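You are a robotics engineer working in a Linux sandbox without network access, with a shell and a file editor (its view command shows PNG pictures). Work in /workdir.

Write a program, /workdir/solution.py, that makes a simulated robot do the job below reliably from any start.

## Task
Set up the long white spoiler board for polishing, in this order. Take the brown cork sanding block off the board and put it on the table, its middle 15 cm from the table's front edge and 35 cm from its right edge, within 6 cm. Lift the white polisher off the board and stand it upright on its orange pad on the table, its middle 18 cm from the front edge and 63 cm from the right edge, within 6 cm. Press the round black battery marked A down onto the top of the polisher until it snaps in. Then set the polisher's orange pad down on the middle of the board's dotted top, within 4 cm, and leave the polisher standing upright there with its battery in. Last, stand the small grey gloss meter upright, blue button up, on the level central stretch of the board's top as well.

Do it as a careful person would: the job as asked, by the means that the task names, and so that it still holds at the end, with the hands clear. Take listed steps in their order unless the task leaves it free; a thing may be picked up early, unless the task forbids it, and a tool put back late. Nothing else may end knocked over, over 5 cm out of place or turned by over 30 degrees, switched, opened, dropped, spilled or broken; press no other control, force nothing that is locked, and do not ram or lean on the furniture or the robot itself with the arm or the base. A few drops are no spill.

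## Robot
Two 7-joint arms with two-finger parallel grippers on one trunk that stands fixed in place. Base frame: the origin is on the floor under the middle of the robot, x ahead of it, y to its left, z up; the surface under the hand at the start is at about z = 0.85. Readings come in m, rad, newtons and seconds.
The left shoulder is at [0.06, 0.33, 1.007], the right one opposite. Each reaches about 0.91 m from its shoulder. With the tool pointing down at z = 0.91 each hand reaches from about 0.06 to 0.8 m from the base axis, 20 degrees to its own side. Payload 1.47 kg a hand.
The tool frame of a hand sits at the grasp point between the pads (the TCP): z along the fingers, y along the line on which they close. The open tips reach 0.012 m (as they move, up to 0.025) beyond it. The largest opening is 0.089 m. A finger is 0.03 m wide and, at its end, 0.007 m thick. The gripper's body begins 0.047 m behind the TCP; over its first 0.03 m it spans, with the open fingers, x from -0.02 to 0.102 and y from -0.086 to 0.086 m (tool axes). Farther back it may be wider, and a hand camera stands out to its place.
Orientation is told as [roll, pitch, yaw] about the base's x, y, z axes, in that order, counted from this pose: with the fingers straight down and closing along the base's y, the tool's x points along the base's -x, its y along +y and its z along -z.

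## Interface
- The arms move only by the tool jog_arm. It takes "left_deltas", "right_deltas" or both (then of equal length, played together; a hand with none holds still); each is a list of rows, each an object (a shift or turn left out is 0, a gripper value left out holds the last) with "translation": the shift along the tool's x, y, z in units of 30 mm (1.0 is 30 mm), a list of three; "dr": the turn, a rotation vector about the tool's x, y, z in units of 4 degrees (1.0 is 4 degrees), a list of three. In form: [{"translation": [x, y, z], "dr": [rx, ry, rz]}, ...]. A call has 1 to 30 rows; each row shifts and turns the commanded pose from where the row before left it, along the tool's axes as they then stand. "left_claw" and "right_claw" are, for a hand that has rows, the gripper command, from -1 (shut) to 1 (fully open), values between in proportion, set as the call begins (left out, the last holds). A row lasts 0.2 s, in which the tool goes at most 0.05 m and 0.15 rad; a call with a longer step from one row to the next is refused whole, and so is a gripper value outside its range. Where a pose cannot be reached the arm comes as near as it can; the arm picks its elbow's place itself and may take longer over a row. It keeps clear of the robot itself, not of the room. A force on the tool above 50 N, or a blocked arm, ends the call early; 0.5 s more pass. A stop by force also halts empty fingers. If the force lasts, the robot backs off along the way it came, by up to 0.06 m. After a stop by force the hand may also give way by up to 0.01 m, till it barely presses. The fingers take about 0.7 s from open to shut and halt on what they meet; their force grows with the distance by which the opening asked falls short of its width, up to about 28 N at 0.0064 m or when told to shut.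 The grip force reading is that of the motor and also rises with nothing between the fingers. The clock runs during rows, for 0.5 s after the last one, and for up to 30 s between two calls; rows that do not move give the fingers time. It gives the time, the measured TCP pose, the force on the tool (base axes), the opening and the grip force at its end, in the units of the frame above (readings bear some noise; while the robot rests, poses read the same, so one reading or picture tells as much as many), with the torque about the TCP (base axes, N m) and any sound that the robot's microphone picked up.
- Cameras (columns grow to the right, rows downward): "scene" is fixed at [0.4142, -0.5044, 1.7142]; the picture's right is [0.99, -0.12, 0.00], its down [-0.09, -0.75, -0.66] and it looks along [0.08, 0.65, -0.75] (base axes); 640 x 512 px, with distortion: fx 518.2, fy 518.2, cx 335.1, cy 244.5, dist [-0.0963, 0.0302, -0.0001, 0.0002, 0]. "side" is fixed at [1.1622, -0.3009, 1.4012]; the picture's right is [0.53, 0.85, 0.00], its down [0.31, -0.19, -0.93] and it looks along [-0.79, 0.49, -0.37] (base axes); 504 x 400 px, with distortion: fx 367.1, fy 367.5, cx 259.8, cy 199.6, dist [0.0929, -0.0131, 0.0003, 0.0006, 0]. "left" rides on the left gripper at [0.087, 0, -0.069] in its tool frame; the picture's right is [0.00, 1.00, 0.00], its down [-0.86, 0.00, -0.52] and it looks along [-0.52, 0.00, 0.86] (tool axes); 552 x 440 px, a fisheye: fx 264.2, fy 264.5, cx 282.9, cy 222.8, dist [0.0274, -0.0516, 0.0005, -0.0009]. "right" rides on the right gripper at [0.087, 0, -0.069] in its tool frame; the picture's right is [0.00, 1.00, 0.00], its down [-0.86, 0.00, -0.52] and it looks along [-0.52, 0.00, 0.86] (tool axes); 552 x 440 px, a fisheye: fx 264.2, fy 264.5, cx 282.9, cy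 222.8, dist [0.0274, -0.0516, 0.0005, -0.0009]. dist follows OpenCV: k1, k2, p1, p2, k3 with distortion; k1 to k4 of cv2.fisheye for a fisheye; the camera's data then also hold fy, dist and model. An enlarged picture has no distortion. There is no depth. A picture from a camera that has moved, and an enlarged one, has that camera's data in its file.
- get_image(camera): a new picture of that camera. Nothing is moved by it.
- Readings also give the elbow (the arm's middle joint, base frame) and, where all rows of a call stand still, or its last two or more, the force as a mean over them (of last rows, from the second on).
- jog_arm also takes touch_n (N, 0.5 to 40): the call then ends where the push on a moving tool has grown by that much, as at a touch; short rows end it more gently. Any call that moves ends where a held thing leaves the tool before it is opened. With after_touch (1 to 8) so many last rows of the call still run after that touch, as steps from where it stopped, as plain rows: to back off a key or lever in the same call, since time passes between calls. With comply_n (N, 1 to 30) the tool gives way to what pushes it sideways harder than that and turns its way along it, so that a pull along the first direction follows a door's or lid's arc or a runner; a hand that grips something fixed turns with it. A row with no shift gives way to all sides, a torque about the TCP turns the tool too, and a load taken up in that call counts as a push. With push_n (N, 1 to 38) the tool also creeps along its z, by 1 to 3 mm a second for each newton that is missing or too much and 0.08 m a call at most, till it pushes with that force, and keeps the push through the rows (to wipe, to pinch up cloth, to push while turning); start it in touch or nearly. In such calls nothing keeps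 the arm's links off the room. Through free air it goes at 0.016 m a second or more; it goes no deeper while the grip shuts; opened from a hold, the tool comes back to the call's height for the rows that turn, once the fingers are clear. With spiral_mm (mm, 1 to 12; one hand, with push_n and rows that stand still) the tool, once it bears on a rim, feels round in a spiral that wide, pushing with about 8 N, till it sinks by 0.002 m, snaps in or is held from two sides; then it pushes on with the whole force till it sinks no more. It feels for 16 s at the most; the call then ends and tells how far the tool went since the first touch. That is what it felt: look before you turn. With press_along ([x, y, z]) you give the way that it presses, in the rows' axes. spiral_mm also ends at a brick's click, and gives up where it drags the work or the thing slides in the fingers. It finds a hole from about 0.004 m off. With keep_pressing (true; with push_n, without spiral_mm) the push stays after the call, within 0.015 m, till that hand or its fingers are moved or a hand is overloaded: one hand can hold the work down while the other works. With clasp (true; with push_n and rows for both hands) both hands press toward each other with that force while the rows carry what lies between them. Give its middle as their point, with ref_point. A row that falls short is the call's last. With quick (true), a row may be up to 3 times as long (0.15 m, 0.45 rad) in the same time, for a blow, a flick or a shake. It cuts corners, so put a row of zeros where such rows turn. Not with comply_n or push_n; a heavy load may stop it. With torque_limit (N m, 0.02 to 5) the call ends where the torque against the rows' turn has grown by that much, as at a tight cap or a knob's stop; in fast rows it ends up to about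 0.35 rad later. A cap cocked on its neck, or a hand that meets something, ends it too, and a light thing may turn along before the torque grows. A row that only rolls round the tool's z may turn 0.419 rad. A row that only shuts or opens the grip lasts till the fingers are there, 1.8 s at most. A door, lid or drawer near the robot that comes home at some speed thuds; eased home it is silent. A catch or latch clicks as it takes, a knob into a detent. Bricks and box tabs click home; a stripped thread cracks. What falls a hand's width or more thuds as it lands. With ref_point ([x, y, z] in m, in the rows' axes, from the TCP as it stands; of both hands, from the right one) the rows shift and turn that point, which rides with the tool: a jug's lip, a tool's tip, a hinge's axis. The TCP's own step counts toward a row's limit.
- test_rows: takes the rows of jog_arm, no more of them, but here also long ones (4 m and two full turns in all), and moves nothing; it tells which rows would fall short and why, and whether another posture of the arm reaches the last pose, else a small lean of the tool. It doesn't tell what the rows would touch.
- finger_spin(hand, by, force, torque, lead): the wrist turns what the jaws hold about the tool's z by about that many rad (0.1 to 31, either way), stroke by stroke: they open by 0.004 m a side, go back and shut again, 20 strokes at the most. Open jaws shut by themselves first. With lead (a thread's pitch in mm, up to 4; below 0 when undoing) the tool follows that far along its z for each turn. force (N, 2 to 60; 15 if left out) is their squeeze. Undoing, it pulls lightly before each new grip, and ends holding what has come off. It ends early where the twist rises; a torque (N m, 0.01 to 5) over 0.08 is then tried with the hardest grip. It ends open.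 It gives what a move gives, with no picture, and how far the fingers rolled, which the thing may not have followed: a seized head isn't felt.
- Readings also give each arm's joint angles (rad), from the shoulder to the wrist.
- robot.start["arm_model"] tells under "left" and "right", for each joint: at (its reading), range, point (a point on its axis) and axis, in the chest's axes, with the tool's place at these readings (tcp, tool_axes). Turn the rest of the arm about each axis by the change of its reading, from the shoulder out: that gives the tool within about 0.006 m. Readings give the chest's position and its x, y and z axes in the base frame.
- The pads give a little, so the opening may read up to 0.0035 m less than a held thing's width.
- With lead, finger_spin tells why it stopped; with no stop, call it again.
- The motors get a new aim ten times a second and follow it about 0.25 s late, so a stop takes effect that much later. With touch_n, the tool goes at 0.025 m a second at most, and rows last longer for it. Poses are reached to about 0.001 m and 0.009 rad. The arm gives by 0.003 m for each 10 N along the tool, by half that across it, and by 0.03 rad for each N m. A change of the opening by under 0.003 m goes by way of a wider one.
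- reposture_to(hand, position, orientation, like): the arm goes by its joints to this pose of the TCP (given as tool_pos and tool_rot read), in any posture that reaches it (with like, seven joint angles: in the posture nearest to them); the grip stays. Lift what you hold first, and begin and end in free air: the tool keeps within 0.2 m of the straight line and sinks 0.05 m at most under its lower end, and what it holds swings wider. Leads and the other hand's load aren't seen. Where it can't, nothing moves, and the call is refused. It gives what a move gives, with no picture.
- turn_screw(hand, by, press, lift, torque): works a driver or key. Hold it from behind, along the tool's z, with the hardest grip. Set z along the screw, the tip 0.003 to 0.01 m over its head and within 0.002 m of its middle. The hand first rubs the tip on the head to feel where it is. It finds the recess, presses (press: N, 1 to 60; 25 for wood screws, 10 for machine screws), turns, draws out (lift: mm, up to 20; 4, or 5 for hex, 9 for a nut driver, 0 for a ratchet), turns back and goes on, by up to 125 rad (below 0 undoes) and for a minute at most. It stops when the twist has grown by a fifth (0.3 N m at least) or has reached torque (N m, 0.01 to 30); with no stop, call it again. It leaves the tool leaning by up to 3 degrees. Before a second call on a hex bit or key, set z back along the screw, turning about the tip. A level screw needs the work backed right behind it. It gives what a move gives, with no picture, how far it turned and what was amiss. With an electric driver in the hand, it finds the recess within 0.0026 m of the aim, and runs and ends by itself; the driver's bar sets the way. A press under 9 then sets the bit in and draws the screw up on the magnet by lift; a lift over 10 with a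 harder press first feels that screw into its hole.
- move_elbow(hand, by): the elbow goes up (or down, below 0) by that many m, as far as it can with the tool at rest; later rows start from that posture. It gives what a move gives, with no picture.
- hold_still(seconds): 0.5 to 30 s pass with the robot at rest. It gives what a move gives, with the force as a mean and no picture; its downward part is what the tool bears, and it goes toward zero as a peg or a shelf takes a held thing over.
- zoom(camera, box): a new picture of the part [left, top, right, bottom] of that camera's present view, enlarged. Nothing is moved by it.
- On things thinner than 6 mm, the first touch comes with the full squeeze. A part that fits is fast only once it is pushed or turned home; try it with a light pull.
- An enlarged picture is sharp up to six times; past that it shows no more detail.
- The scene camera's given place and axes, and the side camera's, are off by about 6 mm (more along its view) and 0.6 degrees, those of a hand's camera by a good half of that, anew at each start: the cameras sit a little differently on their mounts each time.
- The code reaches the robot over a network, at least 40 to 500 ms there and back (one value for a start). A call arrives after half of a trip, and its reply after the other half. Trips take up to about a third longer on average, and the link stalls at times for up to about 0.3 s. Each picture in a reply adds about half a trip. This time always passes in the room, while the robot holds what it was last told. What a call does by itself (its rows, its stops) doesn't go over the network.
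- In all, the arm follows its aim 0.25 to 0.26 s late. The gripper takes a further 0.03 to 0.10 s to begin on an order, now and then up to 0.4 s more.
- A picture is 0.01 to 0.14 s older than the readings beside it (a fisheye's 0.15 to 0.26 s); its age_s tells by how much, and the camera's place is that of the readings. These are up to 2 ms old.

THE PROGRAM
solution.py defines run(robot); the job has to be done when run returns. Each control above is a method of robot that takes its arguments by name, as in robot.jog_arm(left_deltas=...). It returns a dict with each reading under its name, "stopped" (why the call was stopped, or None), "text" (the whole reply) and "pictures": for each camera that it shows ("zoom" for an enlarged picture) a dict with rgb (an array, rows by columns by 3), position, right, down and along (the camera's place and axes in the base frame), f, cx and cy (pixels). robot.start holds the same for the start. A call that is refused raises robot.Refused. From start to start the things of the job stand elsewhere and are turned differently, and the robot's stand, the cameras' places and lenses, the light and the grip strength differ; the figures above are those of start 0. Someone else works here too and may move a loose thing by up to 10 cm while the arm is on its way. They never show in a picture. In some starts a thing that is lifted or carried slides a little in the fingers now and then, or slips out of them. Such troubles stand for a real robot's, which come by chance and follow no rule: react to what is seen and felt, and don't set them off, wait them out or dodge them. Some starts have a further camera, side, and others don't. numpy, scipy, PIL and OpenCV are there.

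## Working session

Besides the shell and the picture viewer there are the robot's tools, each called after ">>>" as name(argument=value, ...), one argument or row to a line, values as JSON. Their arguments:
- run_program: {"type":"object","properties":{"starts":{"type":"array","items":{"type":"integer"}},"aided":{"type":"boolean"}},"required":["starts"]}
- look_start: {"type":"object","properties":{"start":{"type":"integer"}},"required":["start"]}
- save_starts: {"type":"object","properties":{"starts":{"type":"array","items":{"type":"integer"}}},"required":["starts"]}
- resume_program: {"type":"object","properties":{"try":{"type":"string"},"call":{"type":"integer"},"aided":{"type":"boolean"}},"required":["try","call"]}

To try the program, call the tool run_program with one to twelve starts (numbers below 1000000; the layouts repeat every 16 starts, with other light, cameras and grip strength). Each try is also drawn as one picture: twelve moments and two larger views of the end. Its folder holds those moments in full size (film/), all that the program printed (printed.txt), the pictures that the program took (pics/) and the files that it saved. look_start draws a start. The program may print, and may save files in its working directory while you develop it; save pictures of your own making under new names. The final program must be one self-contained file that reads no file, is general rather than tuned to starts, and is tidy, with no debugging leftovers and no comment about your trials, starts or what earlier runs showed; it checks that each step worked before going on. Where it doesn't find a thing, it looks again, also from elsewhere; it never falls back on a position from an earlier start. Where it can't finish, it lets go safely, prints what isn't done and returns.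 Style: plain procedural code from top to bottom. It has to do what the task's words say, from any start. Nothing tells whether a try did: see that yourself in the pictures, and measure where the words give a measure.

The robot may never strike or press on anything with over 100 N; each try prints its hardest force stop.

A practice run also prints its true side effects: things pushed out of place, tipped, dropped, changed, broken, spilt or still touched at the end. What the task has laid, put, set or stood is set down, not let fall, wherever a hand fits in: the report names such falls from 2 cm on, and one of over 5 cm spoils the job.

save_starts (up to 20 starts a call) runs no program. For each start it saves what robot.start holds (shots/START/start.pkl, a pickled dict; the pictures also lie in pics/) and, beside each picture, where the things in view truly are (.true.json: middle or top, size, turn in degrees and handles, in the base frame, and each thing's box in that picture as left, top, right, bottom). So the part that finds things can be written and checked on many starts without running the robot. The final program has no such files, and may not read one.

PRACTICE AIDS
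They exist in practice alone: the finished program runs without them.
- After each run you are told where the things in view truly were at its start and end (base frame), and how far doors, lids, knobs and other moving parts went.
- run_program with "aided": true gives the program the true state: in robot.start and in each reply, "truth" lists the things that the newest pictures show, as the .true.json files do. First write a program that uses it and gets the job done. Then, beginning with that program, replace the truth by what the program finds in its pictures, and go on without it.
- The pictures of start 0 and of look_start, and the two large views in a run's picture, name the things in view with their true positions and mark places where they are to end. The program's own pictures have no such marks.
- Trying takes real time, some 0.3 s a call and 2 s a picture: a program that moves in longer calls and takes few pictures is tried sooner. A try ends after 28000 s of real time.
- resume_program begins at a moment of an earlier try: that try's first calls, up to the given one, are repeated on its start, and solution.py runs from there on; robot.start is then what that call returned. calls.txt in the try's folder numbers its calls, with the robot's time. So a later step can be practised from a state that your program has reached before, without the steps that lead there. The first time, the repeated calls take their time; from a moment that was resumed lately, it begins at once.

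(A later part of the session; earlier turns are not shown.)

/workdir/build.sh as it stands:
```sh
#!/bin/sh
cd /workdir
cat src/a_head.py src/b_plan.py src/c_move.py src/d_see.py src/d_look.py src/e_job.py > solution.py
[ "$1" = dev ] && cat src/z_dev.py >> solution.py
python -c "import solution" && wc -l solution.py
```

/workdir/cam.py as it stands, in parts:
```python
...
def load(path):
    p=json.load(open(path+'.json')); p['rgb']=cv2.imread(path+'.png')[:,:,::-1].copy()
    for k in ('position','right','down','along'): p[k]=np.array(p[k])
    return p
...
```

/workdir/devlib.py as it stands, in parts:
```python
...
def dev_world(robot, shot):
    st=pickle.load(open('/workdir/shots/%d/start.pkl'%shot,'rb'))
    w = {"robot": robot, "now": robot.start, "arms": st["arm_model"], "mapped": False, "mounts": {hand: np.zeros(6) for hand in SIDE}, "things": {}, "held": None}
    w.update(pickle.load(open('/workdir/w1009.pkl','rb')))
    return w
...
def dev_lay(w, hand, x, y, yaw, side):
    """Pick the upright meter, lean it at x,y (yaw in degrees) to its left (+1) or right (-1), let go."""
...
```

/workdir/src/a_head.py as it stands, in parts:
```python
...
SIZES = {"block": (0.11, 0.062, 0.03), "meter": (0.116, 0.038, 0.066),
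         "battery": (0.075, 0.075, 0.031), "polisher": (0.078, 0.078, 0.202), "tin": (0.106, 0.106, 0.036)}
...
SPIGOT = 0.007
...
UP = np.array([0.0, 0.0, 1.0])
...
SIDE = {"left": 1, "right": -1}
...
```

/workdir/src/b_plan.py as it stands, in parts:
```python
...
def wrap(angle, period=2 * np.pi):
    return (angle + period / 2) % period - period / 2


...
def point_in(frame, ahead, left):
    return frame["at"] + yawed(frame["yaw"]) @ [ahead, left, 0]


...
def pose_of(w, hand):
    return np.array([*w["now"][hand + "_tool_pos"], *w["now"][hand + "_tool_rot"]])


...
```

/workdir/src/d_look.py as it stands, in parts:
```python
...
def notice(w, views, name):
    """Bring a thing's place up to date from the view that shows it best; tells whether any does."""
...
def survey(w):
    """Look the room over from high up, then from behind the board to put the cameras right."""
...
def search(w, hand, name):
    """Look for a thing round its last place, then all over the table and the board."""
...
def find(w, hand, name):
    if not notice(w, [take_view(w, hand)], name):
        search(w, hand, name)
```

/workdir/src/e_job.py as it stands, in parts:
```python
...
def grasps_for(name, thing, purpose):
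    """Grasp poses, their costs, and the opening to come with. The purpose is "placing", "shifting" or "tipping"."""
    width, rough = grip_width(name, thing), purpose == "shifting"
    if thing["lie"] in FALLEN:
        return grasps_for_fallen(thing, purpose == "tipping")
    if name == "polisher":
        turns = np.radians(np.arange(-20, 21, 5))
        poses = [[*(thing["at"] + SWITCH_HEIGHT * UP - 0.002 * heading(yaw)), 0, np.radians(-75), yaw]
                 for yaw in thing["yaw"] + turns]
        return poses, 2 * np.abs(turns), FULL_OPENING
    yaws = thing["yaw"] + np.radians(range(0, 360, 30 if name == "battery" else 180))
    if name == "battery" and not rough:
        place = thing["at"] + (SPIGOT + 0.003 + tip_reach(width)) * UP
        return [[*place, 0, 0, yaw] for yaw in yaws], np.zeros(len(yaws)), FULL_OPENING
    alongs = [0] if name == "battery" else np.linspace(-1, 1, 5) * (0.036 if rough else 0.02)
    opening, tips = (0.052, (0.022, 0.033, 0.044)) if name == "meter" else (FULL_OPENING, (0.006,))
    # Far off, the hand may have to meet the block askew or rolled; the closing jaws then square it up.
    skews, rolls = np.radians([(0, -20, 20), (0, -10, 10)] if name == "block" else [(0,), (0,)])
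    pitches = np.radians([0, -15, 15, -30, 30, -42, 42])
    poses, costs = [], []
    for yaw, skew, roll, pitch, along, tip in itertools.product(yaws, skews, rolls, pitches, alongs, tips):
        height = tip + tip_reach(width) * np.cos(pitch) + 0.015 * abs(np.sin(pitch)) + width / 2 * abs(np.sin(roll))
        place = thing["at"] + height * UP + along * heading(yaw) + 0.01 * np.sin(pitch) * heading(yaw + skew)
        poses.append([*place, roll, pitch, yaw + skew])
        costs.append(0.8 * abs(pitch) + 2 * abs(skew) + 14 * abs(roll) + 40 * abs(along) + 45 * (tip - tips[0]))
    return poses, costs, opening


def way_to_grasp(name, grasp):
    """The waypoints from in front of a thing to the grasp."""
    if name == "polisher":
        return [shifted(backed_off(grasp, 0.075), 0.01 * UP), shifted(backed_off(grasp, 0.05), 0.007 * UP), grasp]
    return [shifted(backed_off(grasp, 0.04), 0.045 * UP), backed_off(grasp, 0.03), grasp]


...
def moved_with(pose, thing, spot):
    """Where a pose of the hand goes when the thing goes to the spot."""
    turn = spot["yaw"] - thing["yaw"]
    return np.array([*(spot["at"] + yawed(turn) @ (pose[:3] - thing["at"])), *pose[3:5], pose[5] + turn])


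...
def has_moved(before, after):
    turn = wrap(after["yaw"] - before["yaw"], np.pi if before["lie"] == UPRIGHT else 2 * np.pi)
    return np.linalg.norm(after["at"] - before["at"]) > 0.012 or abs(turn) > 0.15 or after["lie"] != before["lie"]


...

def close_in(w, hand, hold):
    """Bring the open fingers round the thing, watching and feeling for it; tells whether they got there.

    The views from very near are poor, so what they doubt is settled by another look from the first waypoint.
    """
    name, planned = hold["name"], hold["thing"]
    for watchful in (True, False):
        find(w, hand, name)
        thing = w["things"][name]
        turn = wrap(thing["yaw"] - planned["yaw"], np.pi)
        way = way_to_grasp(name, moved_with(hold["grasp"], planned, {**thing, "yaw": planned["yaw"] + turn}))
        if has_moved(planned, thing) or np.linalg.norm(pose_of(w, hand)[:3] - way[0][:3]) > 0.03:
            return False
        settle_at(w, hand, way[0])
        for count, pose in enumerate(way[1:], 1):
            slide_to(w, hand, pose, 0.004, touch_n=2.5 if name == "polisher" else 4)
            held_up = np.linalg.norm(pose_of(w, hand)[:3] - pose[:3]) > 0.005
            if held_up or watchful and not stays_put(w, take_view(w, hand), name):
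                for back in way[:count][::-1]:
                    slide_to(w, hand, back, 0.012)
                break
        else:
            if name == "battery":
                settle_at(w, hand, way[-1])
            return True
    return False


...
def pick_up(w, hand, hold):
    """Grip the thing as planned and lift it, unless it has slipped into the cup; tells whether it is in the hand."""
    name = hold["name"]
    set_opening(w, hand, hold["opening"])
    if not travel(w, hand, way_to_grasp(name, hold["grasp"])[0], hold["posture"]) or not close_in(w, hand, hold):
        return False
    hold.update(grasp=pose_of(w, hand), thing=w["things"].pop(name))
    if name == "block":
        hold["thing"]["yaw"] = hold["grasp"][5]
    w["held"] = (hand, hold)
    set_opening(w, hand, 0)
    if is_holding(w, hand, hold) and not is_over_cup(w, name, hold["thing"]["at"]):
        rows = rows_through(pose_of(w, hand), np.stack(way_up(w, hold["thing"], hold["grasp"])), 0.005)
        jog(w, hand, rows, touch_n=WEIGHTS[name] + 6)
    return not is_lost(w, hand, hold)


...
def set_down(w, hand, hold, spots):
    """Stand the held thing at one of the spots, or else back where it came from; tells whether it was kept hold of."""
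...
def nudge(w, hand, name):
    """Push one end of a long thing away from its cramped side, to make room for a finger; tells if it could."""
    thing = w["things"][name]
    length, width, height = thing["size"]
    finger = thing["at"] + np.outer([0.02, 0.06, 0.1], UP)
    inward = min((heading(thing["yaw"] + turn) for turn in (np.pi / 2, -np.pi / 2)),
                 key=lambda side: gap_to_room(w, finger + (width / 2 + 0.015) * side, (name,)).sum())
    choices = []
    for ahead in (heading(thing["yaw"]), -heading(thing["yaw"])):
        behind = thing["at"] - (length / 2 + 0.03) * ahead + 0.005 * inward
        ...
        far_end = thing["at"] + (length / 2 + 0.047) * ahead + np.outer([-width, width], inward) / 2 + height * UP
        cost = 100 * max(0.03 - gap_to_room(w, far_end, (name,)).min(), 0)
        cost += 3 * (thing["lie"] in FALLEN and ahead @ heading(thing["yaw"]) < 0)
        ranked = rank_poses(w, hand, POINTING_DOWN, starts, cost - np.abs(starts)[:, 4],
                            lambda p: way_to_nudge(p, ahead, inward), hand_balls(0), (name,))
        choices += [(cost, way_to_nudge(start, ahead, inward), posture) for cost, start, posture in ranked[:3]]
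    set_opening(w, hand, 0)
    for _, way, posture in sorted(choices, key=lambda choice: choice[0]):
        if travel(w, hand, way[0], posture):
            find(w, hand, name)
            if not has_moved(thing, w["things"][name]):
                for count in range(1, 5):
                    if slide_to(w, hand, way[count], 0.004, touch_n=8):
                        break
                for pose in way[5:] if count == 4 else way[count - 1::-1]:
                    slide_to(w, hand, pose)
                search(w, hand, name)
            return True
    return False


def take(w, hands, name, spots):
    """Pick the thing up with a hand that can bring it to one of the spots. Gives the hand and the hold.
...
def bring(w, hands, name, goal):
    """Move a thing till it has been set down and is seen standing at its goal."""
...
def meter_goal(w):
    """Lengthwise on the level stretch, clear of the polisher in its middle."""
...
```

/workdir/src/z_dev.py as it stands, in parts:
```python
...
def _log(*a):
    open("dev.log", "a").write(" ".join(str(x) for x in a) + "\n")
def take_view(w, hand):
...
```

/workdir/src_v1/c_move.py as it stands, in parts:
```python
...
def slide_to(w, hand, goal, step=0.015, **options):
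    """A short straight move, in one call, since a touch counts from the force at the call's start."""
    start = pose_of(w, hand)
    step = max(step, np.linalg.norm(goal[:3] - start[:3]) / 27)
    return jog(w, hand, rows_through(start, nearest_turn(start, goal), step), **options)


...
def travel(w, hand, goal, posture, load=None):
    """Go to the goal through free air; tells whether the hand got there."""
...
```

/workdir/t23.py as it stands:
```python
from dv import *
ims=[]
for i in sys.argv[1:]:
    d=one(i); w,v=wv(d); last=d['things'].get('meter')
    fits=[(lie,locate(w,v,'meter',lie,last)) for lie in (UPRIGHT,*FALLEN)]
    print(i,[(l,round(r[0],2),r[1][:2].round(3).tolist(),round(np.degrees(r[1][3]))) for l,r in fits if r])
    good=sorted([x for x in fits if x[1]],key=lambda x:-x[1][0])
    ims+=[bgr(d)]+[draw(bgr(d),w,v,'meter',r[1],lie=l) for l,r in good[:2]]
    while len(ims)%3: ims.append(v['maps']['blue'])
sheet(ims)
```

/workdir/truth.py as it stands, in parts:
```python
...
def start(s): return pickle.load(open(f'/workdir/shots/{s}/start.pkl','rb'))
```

```bash
cd /workdir && cat >> devlib.py <<'E'
def dev_case(w, x, y, yaw, side):
    """x, y in the table's frame."""
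    _log('======= CASE', x, y, yaw, side)
    at=point_in(w['table'],x,y)
    stage={'at':point_in(w['table'],.24,max(y,.5)),'yaw':np.radians(yaw),'cost':0}
    hand,hold=take(w,('right','left'),'meter',[stage]); set_down(w,hand,hold,[stage])
    dev_lay(w,hand,at[0],at[1],yaw,side)
    p=pose_of(w,hand); p[2]+=.03; p[3]=0; slide_to(w,hand,p)
    search(w,hand,'meter'); _log('------- laid')
    bring(w,('right','left'),'meter',meter_goal(w))
    print('case',x,y,yaw,side,'done')
def dev_survey(robot):
    w=dev_world(robot,1); w.update(mapped=False,mounts={hand: np.zeros(6) for hand in SIDE},things={}); del w['table'],w['board']
    survey(w); w["things"]["polisher"]["size"] = np.add(SIZES["polisher"], (SIZES["battery"][2] - SPIGOT) * UP); w["things"].pop("battery",None)
    return w
E
cat > resume.py <<'E'
exec(open('/workdir/devlib.py').read(),globals())
w=dev_world(robot,1)
dev_case(w,.275,.34,86,1)
dev_case(w,.265,.52,92,-1)
dev_case(w,.22,.55,-165,1)
E
./build.sh dev
```

```text
1346 solution.py
```

>>> resume_program(
  try="026_start1009",
  call=146,
  aided=true,
)

```text
start 1009: the program crashed; ended at 1559 s after 350 calls; force stops 0; side effects: gloss meter tipped; picture: runs/032_start1009/film.png
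truly, at the start (base frame, m): sanding block middle [0.67, 0.364, 0.975], turned 23.0 degrees; front table strip top [0.39, 0.48, 0.85], turned -90.0 degrees; rotary polisher middle [0.68, 0.061, 1.077], turned -121.0 degrees; spoiler top top [0.705, 0.24, 0.96], turned -90.0 degrees; gloss meter middle [0.527, -0.187, 0.883], turned 77.0 degrees; read button middle [0.533, -0.16, 0.919], slid to -0.0 (shut 0.0, open 0.003)
truly, at the end (base frame, m): sanding block middle [0.404, -0.15, 0.865], turned -91.0 degrees; front table strip top [0.39, 0.48, 0.85], turned -90.0 degrees; rotary polisher middle [0.71, 0.26, 1.076], turned -126.0 degrees; spoiler top top [0.705, 0.24, 0.96], turned -90.0 degrees; gloss meter middle [0.474, -0.157, 0.869], turned 84.0 degrees; read button middle [0.44, -0.126, 0.869], slid to -0.0 (shut 0.0, open 0.003); tin lid middle [0.595, -0.41, 0.877], turned -115.0 degrees; compound tin middle [0.595, -0.41, 0.865], turned -115.0 degrees; battery pack middle [0.704, 0.255, 1.172], turned -86.0 degrees
truly, parts that move: read button slides from 0 (shut) to 3 (open) mm: -0 at the start, -0 to 1.6 on the way, -0 at the end; yellow backing plate turns from 0 (shut) to 360 (open) degrees: 8.8 at the start, 8.8 to 8.8 on the way, 8.8 at the end; speed dial turns from 0 (shut) to 100 (open) degrees: 50 at the start, 50 to 50 on the way, 50 at the end
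The meter is not in the fingers; looking for it again.
Traceback (most recent call last):
  File "solution.py", line 1346, in run
    exec(open("/workdir/resume.py").read(), globals(), {"robot": robot})
    ~~~~^^^^^^^^^^^^^^^^^^^^^^^^^^^^^^^^^^^^^^^^^^^^^^^^^^^^^^^^^^^^^^^^
  File "<string>", line 3, in <module>
  File "<string>", line 39, in dev_case
  File "solution.py", line 1159, in bring
    hand, hold = take(w, hands, name, goal["spots"])
                 ~~~~^^^^^^^^^^^^^^^^^^^^^^^^^^^^^^^
  File "solution.py", line 1144, in take
    raise Unfinished(f"the {name} could not be picked up")
<run_path>.Unfinished: the meter could not be picked up
```

```bash
cd /workdir && cut -c1-170 runs/032_start1009/dev.log | grep -v "   locate\|^view" | head -150
```

```text
======= CASE 0.275 0.34 86 1
plan right meter placing [ 0.537 -0.176  0.896  0.     0.    -1.84 ]
  notice meter True  [ 0.5275 -0.1876  0.85  ] 77 err [ 0.5 -0.6 -0. ] -0.1 tilt 0
plan right meter placing [ 0.528 -0.188  0.896  0.     0.    -1.799]
  notice meter True  [ 0.5274 -0.1877  0.85  ] 77 err [ 0.4 -0.7 -0. ] -0.1 tilt 0
  jog {'right_claw': 0.1685393258426966}  click, click [ 0.4981 -0.0012  0.9439] [0.6, 0.2, 0.8] 0.0519
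  notice meter True  [ 0.5069 -0.0274  0.85  ] 82 err [-0.1 -0.4 -0. ] -0.2 tilt 0
  notice meter True (-90, 0, 0) [ 0.4746 -0.1572  0.85  ] 84 err [ 0.6 -0.2 -0. ] 0.2 tilt 90
------- laid
NOPLAN right meter tipping None
NOPLAN right meter shifting None
  notice meter False (-90, 0, 0) [ 0.4746 -0.1572  0.85  ] 84 err None None tilt 90
  notice meter True (-90, 0, 0) [ 0.475  -0.1565  0.85  ] 84 err [ 1.   0.5 -0. ] 0.2 tilt 90
  jog {'touch_n': 8} stopped in row 30 (right hand): the arm was blocked; the com None [ 0.4645 -0.2105  1.0578] [0.5, 0.2, 0.0] 0.0
  notice meter True (-90, 0, 0) [ 0.4752 -0.1567  0.85  ] 84 err [ 1.2  0.3 -0. ] 0.4 tilt 90
NUDGE meter True [ 0.4752 -0.1567  0.85  ] 84
NOPLAN right meter tipping None
NOPLAN right meter shifting None
  notice meter False (-90, 0, 0) [ 0.4752 -0.1567  0.85  ] 84 err None None tilt 90
  notice meter True (-90, 0, 0) [ 0.4745 -0.1567  0.85  ] 84 err [ 0.5  0.3 -0. ] 0.2 tilt 90
  notice meter True (-90, 0, 0) [ 0.4751 -0.1566  0.85  ] 84 err [ 1.1  0.4 -0. ] 0.2 tilt 90
NUDGE meter True [ 0.4751 -0.1566  0.85  ] 84
NOPLAN right meter tipping None
NOPLAN right meter shifting None
  notice meter False (-90, 0, 0) [ 0.4751 -0.1566  0.85  ] 84 err None None tilt 90
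  notice meter True (-90, 0, 0) [ 0.4747 -0.1567  0.85  ] 84 err [ 0.7  0.3 -0. ] 0.2 tilt 90
  notice meter True (-90, 0, 0) [ 0.4747 -0.1561  0.85  ] 84 err [ 0.7  0.9 -0. ] 0.4 tilt 90
NUDGE meter True [ 0.4747 -0.1561  0.85  ] 84
NOPLAN right meter tipping None
NOPLAN right meter shifting None
  notice meter False (-90, 0, 0) [ 0.4747 -0.1561  0.85  ] 84 err None None tilt 90
  notice meter True (-90, 0, 0) [ 0.4747 -0.1565  0.85  ] 84 err [ 0.7  0.5 -0. ] 0.2 tilt 90
  notice meter True (-90, 0, 0) [ 0.4748 -0.1571  0.85  ] 84 err [ 0.8 -0.1 -0. ] 0.4 tilt 90
NUDGE meter True [ 0.4748 -0.1571  0.85  ] 84
NOPLAN right meter tipping None
NOPLAN right meter shifting None
  notice meter False (-90, 0, 0) [ 0.4748 -0.1571  0.85  ] 84 err None None tilt 90
  notice meter True (-90, 0, 0) [ 0.4748 -0.1566  0.85  ] 84 err [ 0.8  0.4 -0. ] 0.5 tilt 90
  notice meter True (-90, 0, 0) [ 0.4749 -0.1563  0.85  ] 85 err [ 0.9  0.7 -0. ] 0.6 tilt 90
NUDGE meter True [ 0.4749 -0.1563  0.85  ] 85
NOPLAN right meter tipping None
NOPLAN right meter shifting None
  notice meter False (-90, 0, 0) [ 0.4749 -0.1563  0.85  ] 85 err None None tilt 90
  notice meter True (-90, 0, 0) [ 0.4749 -0.1563  0.85  ] 84 err [ 0.9  0.7 -0. ] 0.5 tilt 90
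  jog {'touch_n': 8} stopped in row 30 (right hand): the arm was blocked; the com None [ 0.4654 -0.208   1.0574] [0.2, 0.4, 0.1] 0.0
  notice meter True (-90, 0, 0) [ 0.4748 -0.1567  0.85  ] 84 err [ 0.8  0.3 -0. ] 0.4 tilt 90
NUDGE meter True [ 0.4748 -0.1567  0.85  ] 84
NOPLAN right meter tipping None
NOPLAN right meter shifting None
  notice meter False (-90, 0, 0) [ 0.4748 -0.1567  0.85  ] 84 err None None tilt 90
  notice meter True (-90, 0, 0) [ 0.4747 -0.1564  0.85  ] 84 err [ 0.7  0.6 -0. ] 0.4 tilt 90
  jog {'touch_n': 8} stopped in row 30 (right hand): the arm was blocked; the com None [ 0.4643 -0.2094  1.0574] [0.6, 0.4, -0.6] 0.0
NOTRAVEL right [ 0.442 -0.156  1.161  0.     0.     0.   ] None [ 0.337 -0.282  1.204 -0.363  0.328  0.975]
  notice meter True (-90, 0, 0) [ 0.4741 -0.1571  0.85  ] 83 err [ 0.1 -0.1 -0. ] -0.5 tilt 90
NUDGE meter True [ 0.4741 -0.1571  0.85  ] 83
NOPLAN right meter tipping None
NOPLAN right meter shifting None
  notice meter False (-90, 0, 0) [ 0.4741 -0.1571  0.85  ] 83 err None None tilt 90
  notice meter True (-90, 0, 0) [ 0.4746 -0.1562  0.85  ] 85 err [ 0.6  0.8 -0. ] 0.5 tilt 90
  jog {'touch_n': 8} stopped in row 30 (right hand): the arm was blocked; the com None [ 0.4637 -0.2093  1.0561] [-0.2, -0.2, 0.1] 0.0
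  jog {} stopped in row 2 (right hand): the arm was blocked; the comm None [ 0.4637 -0.21    1.057 ] [-0.1, -0.6, 0.0] 0.0
  notice meter True (-90, 0, 0) [ 0.475  -0.1564  0.85  ] 84 err [ 1.   0.6 -0. ] 0.3 tilt 90
NUDGE meter True [ 0.475  -0.1564  0.85  ] 84
NOPLAN right meter tipping None
NOPLAN right meter shifting None
  notice meter False (-90, 0, 0) [ 0.475  -0.1564  0.85  ] 84 err None None tilt 90
  notice meter True (-90, 0, 0) [ 0.4744 -0.1565  0.85  ] 84 err [ 0.4  0.5 -0. ] 0.3 tilt 90
NOTRAVEL right [ 0.441 -0.156  1.161  0.     0.     0.   ] None [ 0.338 -0.28   1.193 -0.309  0.309  1.033]
  notice meter True (-90, 0, 0) [ 0.4736 -0.1582  0.85  ] 82 err [-0.4 -1.2 -0. ] -2.0 tilt 90
NUDGE meter True [ 0.4736 -0.1582  0.85  ] 82
NOPLAN right meter tipping None
NOPLAN right meter shifting None
  notice meter False (-90, 0, 0) [ 0.4736 -0.1582  0.85  ] 82 err None None tilt 90
  notice meter True (-90, 0, 0) [ 0.475  -0.1567  0.85  ] 84 err [ 1.   0.3 -0. ] 0.3 tilt 90
  jog {'touch_n': 8} stopped in row 30 (right hand): the arm was blocked; the com None [ 0.4608 -0.2116  1.0565] [-0.6, -0.4, -0.9] 0.0
  jog {} stopped in row 2 (right hand): the arm was blocked (forearm  None [ 0.46   -0.2121  1.0575] [-0.2, -0.5, -0.4] 0.0
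  jog {} stopped in row 2 (right hand): the arm was blocked; the comm None [ 0.4572 -0.2112  1.058 ] [-0.5, 0.7, -0.1] 0.0
NOTRAVEL right [ 0.442 -0.157  1.161  0.     0.     0.   ] stopped in row 2 (right hand): the arm was blocked; the commanded pose is now the measured one [ 0.457 -0.211  
  notice meter True (-90, 0, 0) [ 0.4744 -0.1575  0.85  ] 83 err [ 0.4 -0.5 -0. ] -0.8 tilt 90
NUDGE meter True [ 0.4744 -0.1575  0.85  ] 83
NOPLAN right meter tipping None
NOPLAN right meter shifting None
  notice meter False (-90, 0, 0) [ 0.4744 -0.1575  0.85  ] 83 err None None tilt 90
  notice meter True (-90, 0, 0) [ 0.4749 -0.1563  0.85  ] 85 err [ 0.9  0.7 -0. ] 0.5 tilt 90
  jog {'touch_n': 8} stopped in row 30 (right hand): the arm was blocked; the com None [ 0.4648 -0.2092  1.0562] [-0.9, 0.7, -0.5] 0.0
  jog {} stopped in row 2 (right hand): the arm was blocked (forearm  None [ 0.4632 -0.2093  1.0566] [0.1, 0.5, -0.5] 0.0
  notice meter True (-90, 0, 0) [ 0.4746 -0.1562  0.85  ] 84 err [ 0.6  0.8 -0. ] 0.2 tilt 90
NUDGE meter True [ 0.4746 -0.1562  0.85  ] 84
NOPLAN right meter tipping None
NOPLAN right meter shifting None
  notice meter False (-90, 0, 0) [ 0.4746 -0.1562  0.85  ] 84 err None None tilt 90
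  notice meter True (-90, 0, 0) [ 0.4749 -0.1566  0.85  ] 84 err [ 0.9  0.4 -0. ] 0.5 tilt 90
  notice meter True (-90, 0, 0) [ 0.4743 -0.1568  0.85  ] 84 err [ 0.3  0.2 -0. ] 0.3 tilt 90
NUDGE meter True [ 0.4743 -0.1568  0.85  ] 84
NOPLAN right meter tipping None
NOPLAN right meter shifting None
  notice meter False (-90, 0, 0) [ 0.4743 -0.1568  0.85  ] 84 err None None tilt 90
  notice meter True (-90, 0, 0) [ 0.4749 -0.1564  0.85  ] 84 err [ 0.9  0.6 -0. ] 0.4 tilt 90
  jog {'touch_n': 8} stopped in row 30 (right hand): the arm was blocked; the com None [ 0.4642 -0.2102  1.057 ] [-0.7, 0.2, 0.2] 0.0
NOTRAVEL right [ 0.442 -0.156  1.161  0.     0.    -0.   ] None [ 0.344 -0.281  1.199 -0.346  0.3    0.995]
  notice meter True (-90, 0, 0) [ 0.4745 -0.157   0.85  ] 83 err [ 0.5 -0.  -0. ] -0.6 tilt 90
NUDGE meter True [ 0.4745 -0.157   0.85  ] 83
NOPLAN right meter tipping None
NOPLAN right meter shifting None
  notice meter False (-90, 0, 0) [ 0.4745 -0.157   0.85  ] 83 err None None tilt 90
  notice meter True (-90, 0, 0) [ 0.4745 -0.1569  0.85  ] 84 err [ 0.5  0.1 -0. ] 0.1 tilt 90
  jog {'touch_n': 8} stopped in row 30 (right hand): the arm was blocked; the com None [ 0.4651 -0.209   1.0572] [-0.1, 0.2, -0.3] 0.0
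  jog {} stopped in row 2 (right hand): the arm was blocked; the comm None [ 0.4638 -0.2098  1.0571] [0.2, -0.3, -0.4] 0.0
  notice meter True (-90, 0, 0) [ 0.4748 -0.1565  0.85  ] 84 err [ 0.8  0.5 -0. ] 0.4 tilt 90
NUDGE meter True [ 0.4748 -0.1565  0.85  ] 84
NOPLAN right meter tipping None
NOPLAN right meter shifting None
  notice meter False (-90, 0, 0) [ 0.4748 -0.1565  0.85  ] 84 err None None tilt 90
  notice meter True (-90, 0, 0) [ 0.4747 -0.1564  0.85  ] 84 err [ 0.7  0.6 -0. ] 0.5 tilt 90
  notice meter True (-90, 0, 0) [ 0.4748 -0.1567  0.85  ] 84 err [ 0.8  0.3 -0. ] 0.4 tilt 90
NUDGE meter True [ 0.4748 -0.1567  0.85  ] 84
```

```bash
cd /workdir && grep -n "^view" runs/032_start1009/dev.log | sed -n 9,22p | cut -c1-140; ls runs/032_start1009/film; grep -i "block\|forearm" runs/032_start1009/calls.txt | head -3; python - <<'E'
import pickle,glob
for f in sorted(glob.glob('runs/032_start1009/view_*find-nudge*'))[:3]:
    d=pickle.load(open(f,'rb')); n=d['now']; print(f[-30:],n['t'],n['right_tool_pos'],n['right_tool_rot'],n['right_joint angles'],n['right_elbow'])
st=pickle.load(open('shots/1/start.pkl','rb')); print(st['arm_model']['right']['range'])
E
```

```text
33:view 9 look_at-search right t=550 [ 0.444 -0.156  1.161 -0.001  0.003 -0.003]
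40:view 10 find-nudge right t=575 [ 0.503 -0.28   0.996 -0.004 -0.611  2.438]
43:view 11 look_at-search right t=590 [ 0.443 -0.156  1.161 -0.003  0.    -0.002]
47:view 12 look_at-search right t=630 [ 0.442 -0.156  1.161 -0.002  0.004  0.   ]
54:view 13 find-nudge right t=654 [ 0.501 -0.28   0.995 -0.005 -0.606  2.426]
57:view 14 look_at-search right t=670 [ 0.442 -0.157  1.161  0.002 -0.002  0.004]
61:view 15 look_at-search right t=711 [ 0.44  -0.158  1.162  0.003  0.     0.   ]
68:view 16 find-nudge right t=738 [ 0.504 -0.279  0.995  0.005 -0.609  2.431]
71:view 17 look_at-search right t=753 [ 0.441 -0.156  1.162  0.    -0.002 -0.002]
75:view 18 look_at-search right t=791 [ 0.442 -0.155  1.161 -0.002 -0.002 -0.002]
82:view 19 find-nudge right t=813 [ 0.502 -0.28   0.995  0.002 -0.605  2.433]
85:view 20 look_at-search right t=827 [ 0.443 -0.158  1.161  0.002  0.004  0.002]
89:view 21 look_at-search right t=854 [ 0.442 -0.157  1.161 -0.003  0.005  0.   ]
96:view 22 find-nudge right t=876 [ 0.502 -0.278  0.996  0.001 -0.611  2.435]
00_384s.png
01_427s.png
02_505s.png
03_571s.png
04_642s.png
05_726s.png
06_853s.png
07_953s.png
08_1065s.png
09_1187s.png
10_1406s.png
11_1559s.png
rt1009/view_007_find-nudge.pkl 507.9 [0.501, -0.2798, 0.995] [0.002, -0.609, 2.431] [0.497, 0.365, -0.707, 1.599, 0.51, 1.819, 0.454] [0.2017, -0.2891, 1.2674]
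rt1009/view_010_find-nudge.pkl 574.6 [0.5027, -0.2795, 0.9965] [-0.004, -0.611, 2.438] [0.803, 0.583, -1.196, 1.559, 0.714, 1.967, 0.279] [0.2164, -0.234, 1.2383]
rt1009/view_013_find-nudge.pkl 654.2 [0.5014, -0.2799, 0.9952] [-0.005, -0.606, 2.426] [0.869, 0.677, -1.339, 1.566, 0.794, 2.023, 0.222] [0.2243, -0.2174, 1.2298]
[[-3.05433, 3.05433], [-2.02458, 2.05949], [-3.05433, 3.05433], [-0.05236, 3.15905], [-3.05433, 3.05433], [-1.65806, 3.10669], [-3.05433, 3.05433]]
```

View /workdir/runs/032_start1009/film.png

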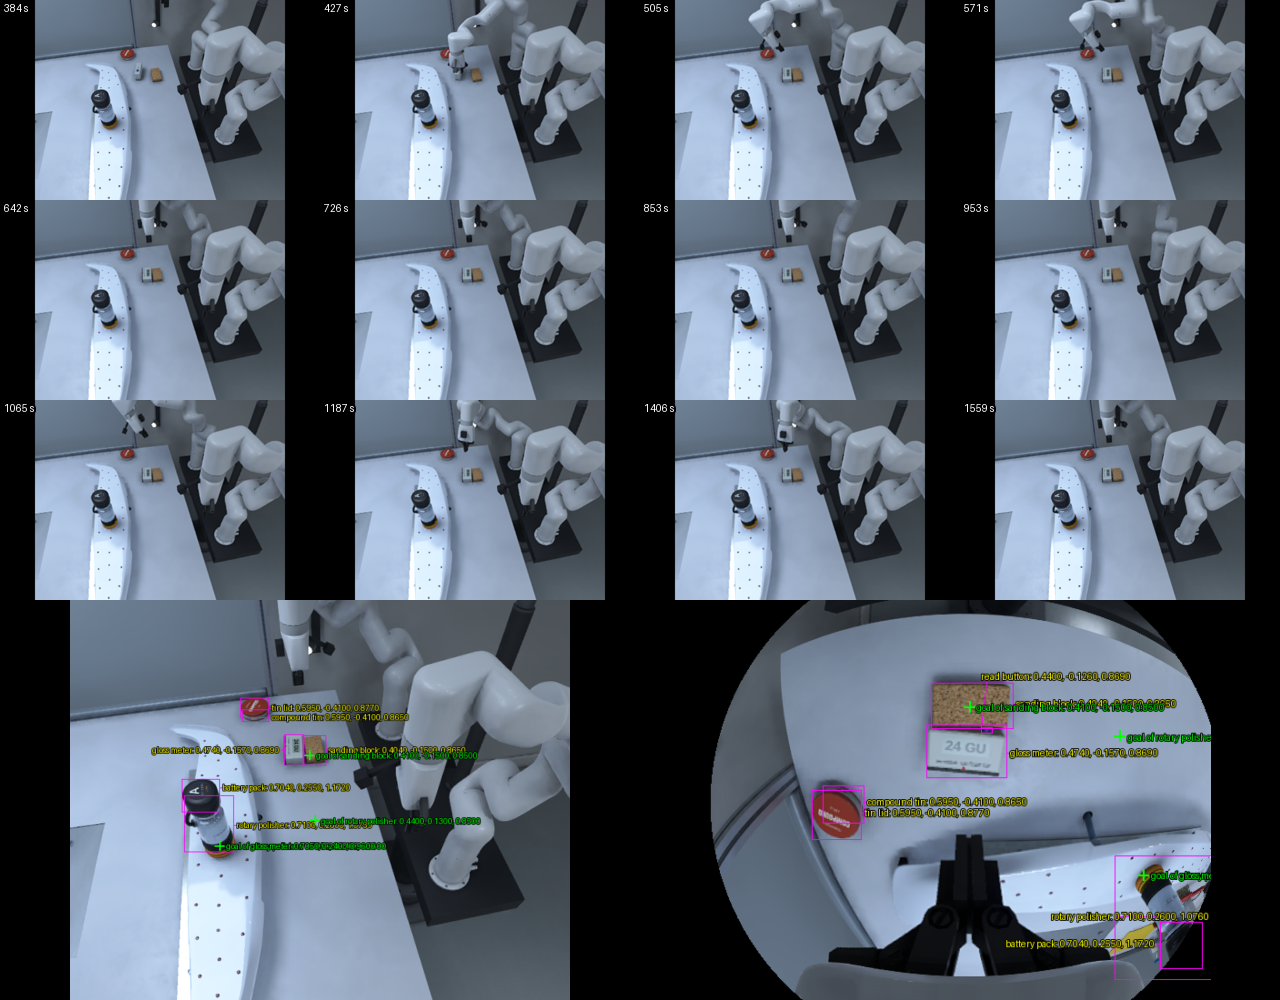

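```bash
cd /workdir && python - <<'E'
def sub(f,a,b,n=1):
    s=open(f).read(); assert s.count(a)>=1,(f,a); assert n==0 or s.count(a)==n,(f,a,s.count(a)); open(f,'w').write(s.replace(a,b))
J='src/e_job.py'
sub(J,'(0.022, 0.033, 0.044)','(0.028, 0.036, 0.044)')
sub(J,'''def close_in(w, hand, hold):''','''def arrive(w, hand, name, planned, waypoint, posture):
    """Go to a waypoint near a thing; tells whether the hand is there and the thing is seen to be still as planned."""
    if not travel(w, hand, waypoint, posture):
        return False
    if notice(w, [take_view(w, hand)], name):
        return not has_moved(planned, w["things"][name])
    search(w, hand, name)
    return not has_moved(planned, w["things"][name]) and travel(w, hand, waypoint, posture)


def close_in(w, hand, hold):''')
sub(J,'''        find(w, hand, name)
        thing = w["things"][name]
        turn = wrap(thing["yaw"] - planned["yaw"], np.pi)
        way = way_to_grasp(name, moved_with(hold["grasp"], planned, {**thing, "yaw": planned["yaw"] + turn}))
        if has_moved(planned, thing) or np.linalg.norm(pose_of(w, hand)[:3] - way[0][:3]) > 0.03:
            return False
''','''        if not arrive(w, hand, name, planned, way_to_grasp(name, hold["grasp"])[0], hold["posture"]):
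            return False
        thing = w["things"][name]
        turn = wrap(thing["yaw"] - planned["yaw"], np.pi)
        way = way_to_grasp(name, moved_with(hold["grasp"], planned, {**thing, "yaw": planned["yaw"] + turn}))
''')
sub(J,'''    if not travel(w, hand, way_to_grasp(name, hold["grasp"])[0], hold["posture"]) or not close_in(w, hand, hold):
''','''    if not close_in(w, hand, hold):
''')
sub(J,'''        if travel(w, hand, way[0], posture):
            find(w, hand, name)
            if not has_moved(thing, w["things"][name]):
                for count in range(1, 5):
                    if slide_to(w, hand, way[count], 0.004, touch_n=8):
                        break
                for pose in way[5:] if count == 4 else way[count - 1::-1]:
                    slide_to(w, hand, pose)
                search(w, hand, name)
            return True
    return False
''','''        if arrive(w, hand, name, thing, way[0], posture):
            for count in range(1, 5):
                if slide_to(w, hand, way[count], 0.004, touch_n=8):
                    break
            for pose in way[5:] if count == 4 else way[count - 1::-1]:
                slide_to(w, hand, pose)
            search(w, hand, name)
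        if has_moved(thing, w["things"][name]):
            return True
    return False
''')
sub(J,'to make room for a finger; tells if it could.','to make room for a finger; tells whether it moved.')
E
./build.sh dev; python t23.py 032/1009/7 032/1009/10; sed -n '/^def nudge/,/^def take/p' src/e_job.py
```

```text
1354 solution.py
032/1009/7 []
032/1009/10 []
def nudge(w, hand, name):
    """Push one end of a long thing away from its cramped side, to make room for a finger; tells whether it moved."""
    thing = w["things"][name]
    length, width, height = thing["size"]
    finger = thing["at"] + np.outer([0.02, 0.06, 0.1], UP)
    inward = min((heading(thing["yaw"] + turn) for turn in (np.pi / 2, -np.pi / 2)),
                 key=lambda side: gap_to_room(w, finger + (width / 2 + 0.015) * side, (name,)).sum())
    choices = []
    for ahead in (heading(thing["yaw"]), -heading(thing["yaw"])):
        behind = thing["at"] - (length / 2 + 0.03) * ahead + 0.005 * inward
        starts = []
        for lean, skew in itertools.product(np.radians([45, 35, 10]), np.radians([35, 45])):
            x, y, _ = inward * np.cos(skew) + ahead * np.sin(skew)
            tip = behind + (0.009 + 0.015 * np.sin(lean)) * UP
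            starts += [backed_off(np.array([*tip, 0, pitch, np.arctan2(y, x) + turn]), tip_reach(0))
                       for pitch, turn in ((-lean, 0), (lean, np.pi))]
        far_end = thing["at"] + (length / 2 + 0.047) * ahead + np.outer([-width, width], inward) / 2 + height * UP
        cost = 100 * max(0.03 - gap_to_room(w, far_end, (name,)).min(), 0)
        cost += 3 * (thing["lie"] in FALLEN and ahead @ heading(thing["yaw"]) < 0)
        ranked = rank_poses(w, hand, POINTING_DOWN, starts, cost - np.abs(starts)[:, 4],
                            lambda p: way_to_nudge(p, ahead, inward), hand_balls(0), (name,))
        choices += [(cost, way_to_nudge(start, ahead, inward), posture) for cost, start, posture in ranked[:3]]
    set_opening(w, hand, 0)
    for _, way, posture in sorted(choices, key=lambda choice: choice[0]):
        if arrive(w, hand, name, thing, way[0], posture):
            for count in range(1, 5):
                if slide_to(w, hand, way[count], 0.004, touch_n=8):
                    break
            for pose in way[5:] if count == 4 else way[count - 1::-1]:
                slide_to(w, hand, pose)
            search(w, hand, name)
        if has_moved(thing, w["things"][name]):
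            return True
    return False


def take(w, hands, name, spots):
```

View /workdir/m.png

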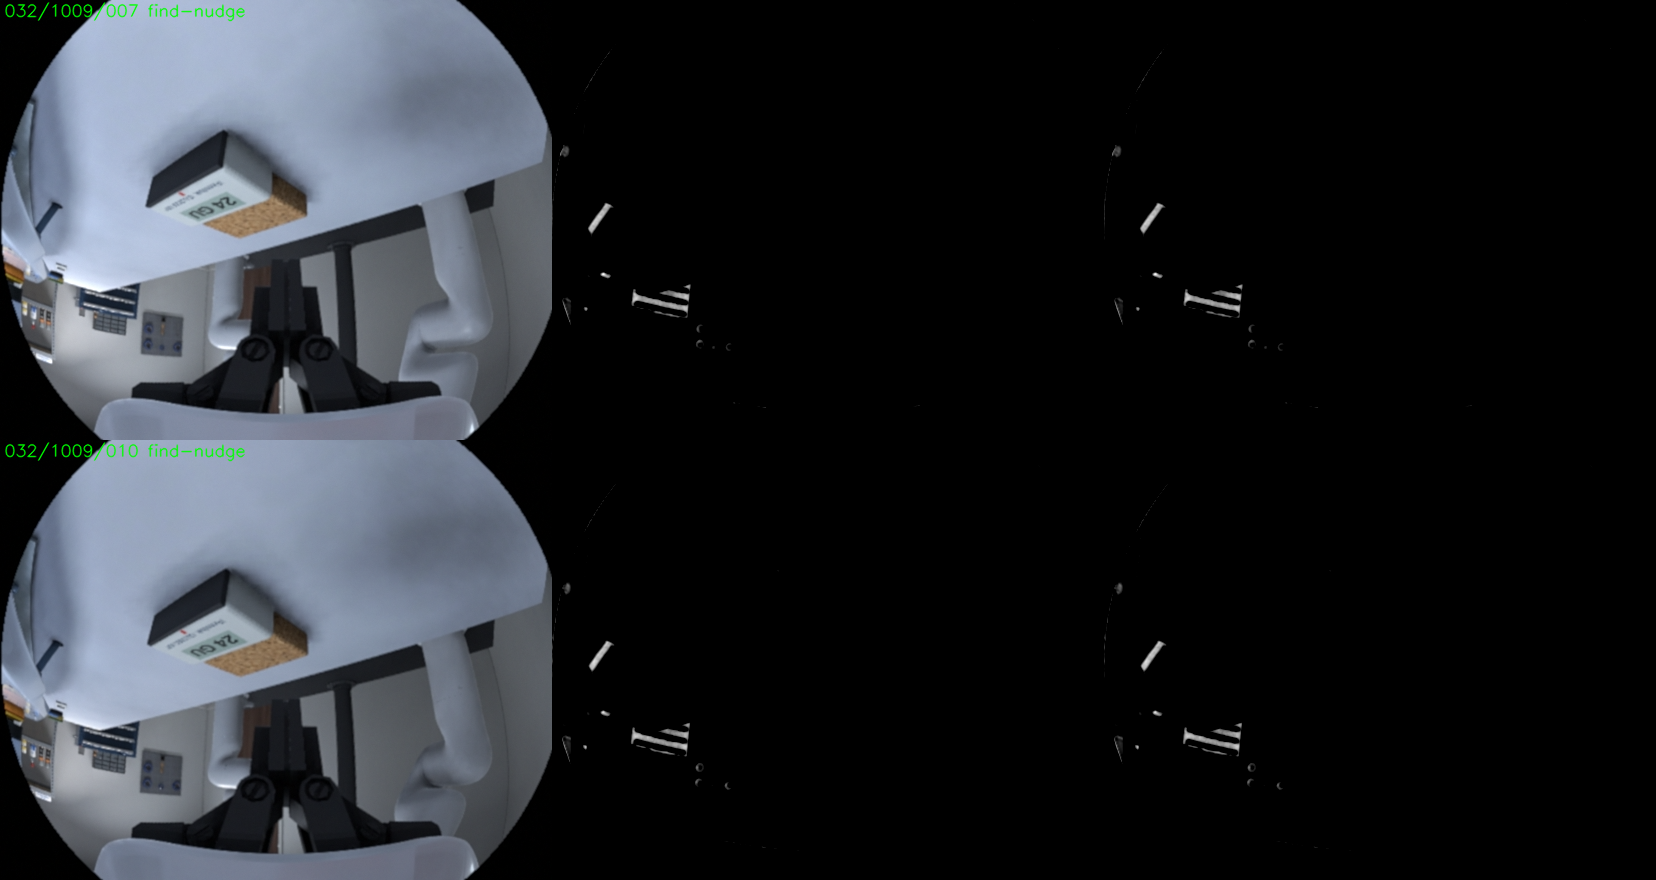

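```bash
cd /workdir && grep "^view [56] " runs/032_start1009/dev.log; grep get_image runs/032_start1009/calls.txt | awk '$2>440 && $2<510' ; cat > resume.py <<'E'
exec(open('/workdir/devlib.py').read(),globals())
w=dev_world(robot,1)
w['things']['meter']['at']=np.array([.48,-.16,.85])
search(w,'right','meter')
bring(w,('right','left'),'meter',meter_goal(w))
print('case 1 done')
search(w,'right','block')
dev_case(w,.265,.52,92,-1)
dev_case(w,.22,.55,-165,1)
E
```

```text
view 5 find-is_lost right t=442 [ 0.499 -0.002  1.03   0.    -0.009 -1.651]
view 6 look_at-search right t=487 [ 0.461 -0.159  1.161 -0.002 -0.002 -0.005]
174 442.1 s get_image
192 486.8 s get_image
198 508.1 s get_image
```

>>> resume_program(
  try="032_start1009",
  call=191,
  aided=true,
)

```text
start 1009: the program ran to its end; ended at 1254 s after 294 calls; force stops 1, the hardest at 50 N; side effects: none; picture: runs/033_start1009/film.png
truly, at the start (base frame, m): sanding block middle [0.67, 0.364, 0.975], turned 23.0 degrees; front table strip top [0.39, 0.48, 0.85], turned -90.0 degrees; rotary polisher middle [0.68, 0.061, 1.077], turned -121.0 degrees; spoiler top top [0.705, 0.24, 0.96], turned -90.0 degrees; gloss meter middle [0.527, -0.187, 0.883], turned 77.0 degrees; read button middle [0.533, -0.16, 0.919], slid to -0.0 (shut 0.0, open 0.003)
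truly, at the end (base frame, m): sanding block middle [0.407, -0.15, 0.865], turned -91.0 degrees; front table strip top [0.39, 0.48, 0.85], turned -90.0 degrees; rotary polisher middle [0.71, 0.26, 1.076], turned -126.0 degrees; spoiler top top [0.705, 0.24, 0.96], turned -90.0 degrees; gloss meter middle [0.703, 0.08, 0.993], turned 70.0 degrees; read button middle [0.712, 0.106, 1.029], slid to -0.0 (shut 0.0, open 0.003); polisher switch middle [0.738, 0.231, 1.078], slid to -0.0 (shut 0.0, open 0.01); speed dial middle [0.745, 0.255, 1.078], turned to 50.0 degrees (shut 0.0, open 100.0); battery pack middle [0.704, 0.255, 1.172], turned -86.0 degrees; yellow backing plate middle [0.706, 0.254, 0.985], turned to 8.8 degrees (shut 0.0, open 360.0); orange polishing pad middle [0.707, 0.254, 0.969], turned -104.0 degrees
truly, parts that move: read button slides from 0 (shut) to 3 (open) mm: -0 at the start, -0 to -0 on the way, -0 at the end; yellow backing plate turns from 0 (shut) to 360 (open) degrees: 8.8 at the start, 8.8 to 8.8 on the way, 8.8 at the end; speed dial turns from 0 (shut) to 100 (open) degrees: 50 at the start, 50 to 50 on the way, 50 at the end; polisher switch slides from 0 (shut) to 10 (open) mm: -0 at the start, -0 to -0 on the way, -0 at the end
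case 1 done
The meter is not in the fingers; looking for it again.
The meter is not in the fingers; looking for it again.
case 0.265 0.52 92 -1 done
The meter is not in the fingers; looking for it again.
case 0.22 0.55 -165 1 done
```

```bash
cd /workdir && cut -c1-150 runs/033_start1009/dev.log | grep -v "   locate\|^view" | head -110
```

```text
  notice meter True  [ 0.4755 -0.1337  0.85  ] 71 err [-0.5  0.3 -0. ] 0.1 tilt 0
plan right meter placing [ 0.473 -0.14   0.914  0.    -0.733 -5.042]
  notice meter True  [ 0.4746 -0.134   0.85  ] 71 err [-1.4  0.  -0. ] -0.2 tilt 0
  jog {'touch_n': 6.2} stopped in row 23 (right hand): the force on the tool change None [0.7024 0.073  1.0238] [0.2, -0.4, -1.0] 0.0379
  notice meter True  [0.7034 0.0799 0.96  ] 70 err [-1.6  0.9  0. ] -0.1 tilt 0
  notice block True  [ 0.4062 -0.1492  0.85  ] 269 err [-0.8  0.8 -0. ] -0.4 tilt 0
======= CASE 0.265 0.52 92 -1
plan right meter placing [ 0.701  0.074  1.016  0.     0.733 -1.921]
  notice meter True  [0.7056 0.0783 0.96  ] 70 err [ 0.6 -0.7  0. ] 0.1 tilt 0
  notice meter True  [0.7081 0.0788 0.96  ] 71 err [ 1.1 -1.2  0. ] 0.5 tilt 0
plan right meter placing [ 0.706  0.072  1.016  0.     0.733 -1.911]
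  notice meter True  [0.708  0.0788 0.96  ] 70 err [ 1.  -1.2  0. ] 0.1 tilt 0
  jog {'touch_n': 6.2} stopped in row 22 (right hand): the force on the tool change None [0.4985 0.0113 0.9056] [0.4, -0.6, -2.1] 0.0382
  notice meter True  [0.4986 0.0188 0.85  ] 92 err [ 0.6 -0.2 -0. ] 0.2 tilt 0
  notice meter True  [0.5312 0.0103 0.85  ] 88 err [-0.8  0.3 -0. ] -0.7 tilt 0
------- laid
plan right meter placing [ 0.531  0.004  0.906  0.     0.733 -1.601]
  notice meter True  [0.5326 0.0092 0.85  ] 88 err [ 0.6 -0.8 -0. ] -0.5 tilt 0
  jog {} stopped in row 13 (right hand): the held thing left the tool thud [0.6445 0.048  1.0671] [-0.1, 0.0, -1.9] 0.0
NOTRAVEL right [ 0.701  0.072  1.066  0.002  0.736 -1.918] stopped in row 13 (right hand): the held thing left the tool; the commanded pose is now the
  notice meter False  [0.645  0.0557 0.96  ] 79 err None None tilt 90
  notice meter True (-90, 0, 0) [0.49   0.0407 0.85  ] 93 err [-1.   1.7 -0. ] 0.7 tilt 90
plan right meter tipping [ 0.491  0.021  0.88   0.    -0.611 -4.665]
  notice meter True (-90, 0, 0) [0.4892 0.0401 0.85  ] 93 err [-1.8  1.1 -0. ] 0.6 tilt 90
  jog {'touch_n': 6.2} stopped in row 23 (right hand): the force on the tool change None [0.4498 0.0257 0.9263] [0.3, 0.3, -2.5] 0.0662
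  notice meter True (0, 90, 180) [0.4561 0.0181 0.85  ] 45 err [-1.9  0.1  0. ] 0.4 tilt 90
plan right meter tipping [ 0.453  0.015  0.95   0.    -0.785  0.792]
  notice meter True (0, 90, 180) [0.4566 0.0191 0.85  ] 45 err [-1.4  1.1 -0. ] -0.1 tilt 90
  jog {'touch_n': 6.2} stopped in row 24 (right hand): the force on the tool change None [ 0.4568 -0.0262  0.8882] [-0.6, 0.1, -3.1] 0.0381
  notice meter True  [0.4583 0.0393 0.85  ] 90 err [ 0.3 -0.7 -0. ] -0.4 tilt 0
plan right meter placing [ 0.458  0.033  0.906  0.    -0.733 -4.72 ]
  notice meter True  [0.4563 0.0391 0.85  ] 89 err [-1.7 -0.9 -0. ] -0.6 tilt 0
  jog {'touch_n': 6.2} stopped in row 23 (right hand): the force on the tool change None [0.7014 0.0749 1.0165] [0.4, -0.7, -2.3] 0.0376
  notice meter True  [0.7027 0.0825 0.96  ] 70 err [-1.3  0.5  0. ] 0.2 tilt 0
======= CASE 0.22 0.55 -165 1
NOPLAN right meter placing None
plan right meter shifting [ 0.7    0.076  1.016  0.     0.733 -1.917]
  notice meter True  [0.7045 0.0816 0.96  ] 70 err [ 0.5 -0.4  0. ] 0.4 tilt 0
  jog {'touch_n': 6.2} stopped in row 19 (right hand): the force on the tool change None [0.4563 0.011  0.9124] [0.6, 0.2, -3.2] 0.0379
  notice meter True  [0.4569 0.0172 0.85  ] 90 err [-0.1 -0.8  0. ] -0.4 tilt 0
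plan right meter placing [ 0.457  0.017  0.902  0.     0.    -4.719]
  notice meter True  [0.455  0.0182 0.85  ] 90 err [-2.   0.2 -0. ] -0.2 tilt 0
  jog {} stopped in row 10 (right hand): the held thing left the tool None [0.4734 0.0256 0.9668] [0.5, 0.3, 0.3] 0.0
NOTRAVEL right [ 0.498  0.048  0.952 -0.002  0.007  3.401] stopped in row 10 (right hand): the held thing left the tool; the commanded pose is now the
  notice meter True  [0.461  0.0194 0.85  ] 103 err [-1.  -0.6 -0. ] -0.1 tilt 0
  jog {} stopped in row 6 (right hand): the held thing left the tool; None [0.4636 0.0069 0.9579] [-0.1, -1.1, -0.7] 0.0003
  notice meter True  [0.4613 0.0193 0.85  ] 104 err [-0.7  0.3 -0. ] 0.3 tilt 0
------- laid
plan right meter placing [ 0.463  0.013  0.906  0.    -0.733 -4.463]
  notice meter True  [0.4608 0.0181 0.85  ] 104 err [-1.2 -0.9 -0. ] 0.1 tilt 0
  DOUBT meter
  notice meter True  [0.4608 0.0187 0.85  ] 104 err [-1.2 -0.3 -0. ] 0.0 tilt 0
  jog {'touch_n': 6.2} stopped in row 23 (right hand): the force on the tool change None [0.7    0.0732 1.0158] [-0.6, -0.3, -1.2] 0.038
  notice meter True  [0.7012 0.0799 0.96  ] 70 err [-1.8 -0.1  0. ] -0.4 tilt 0
```

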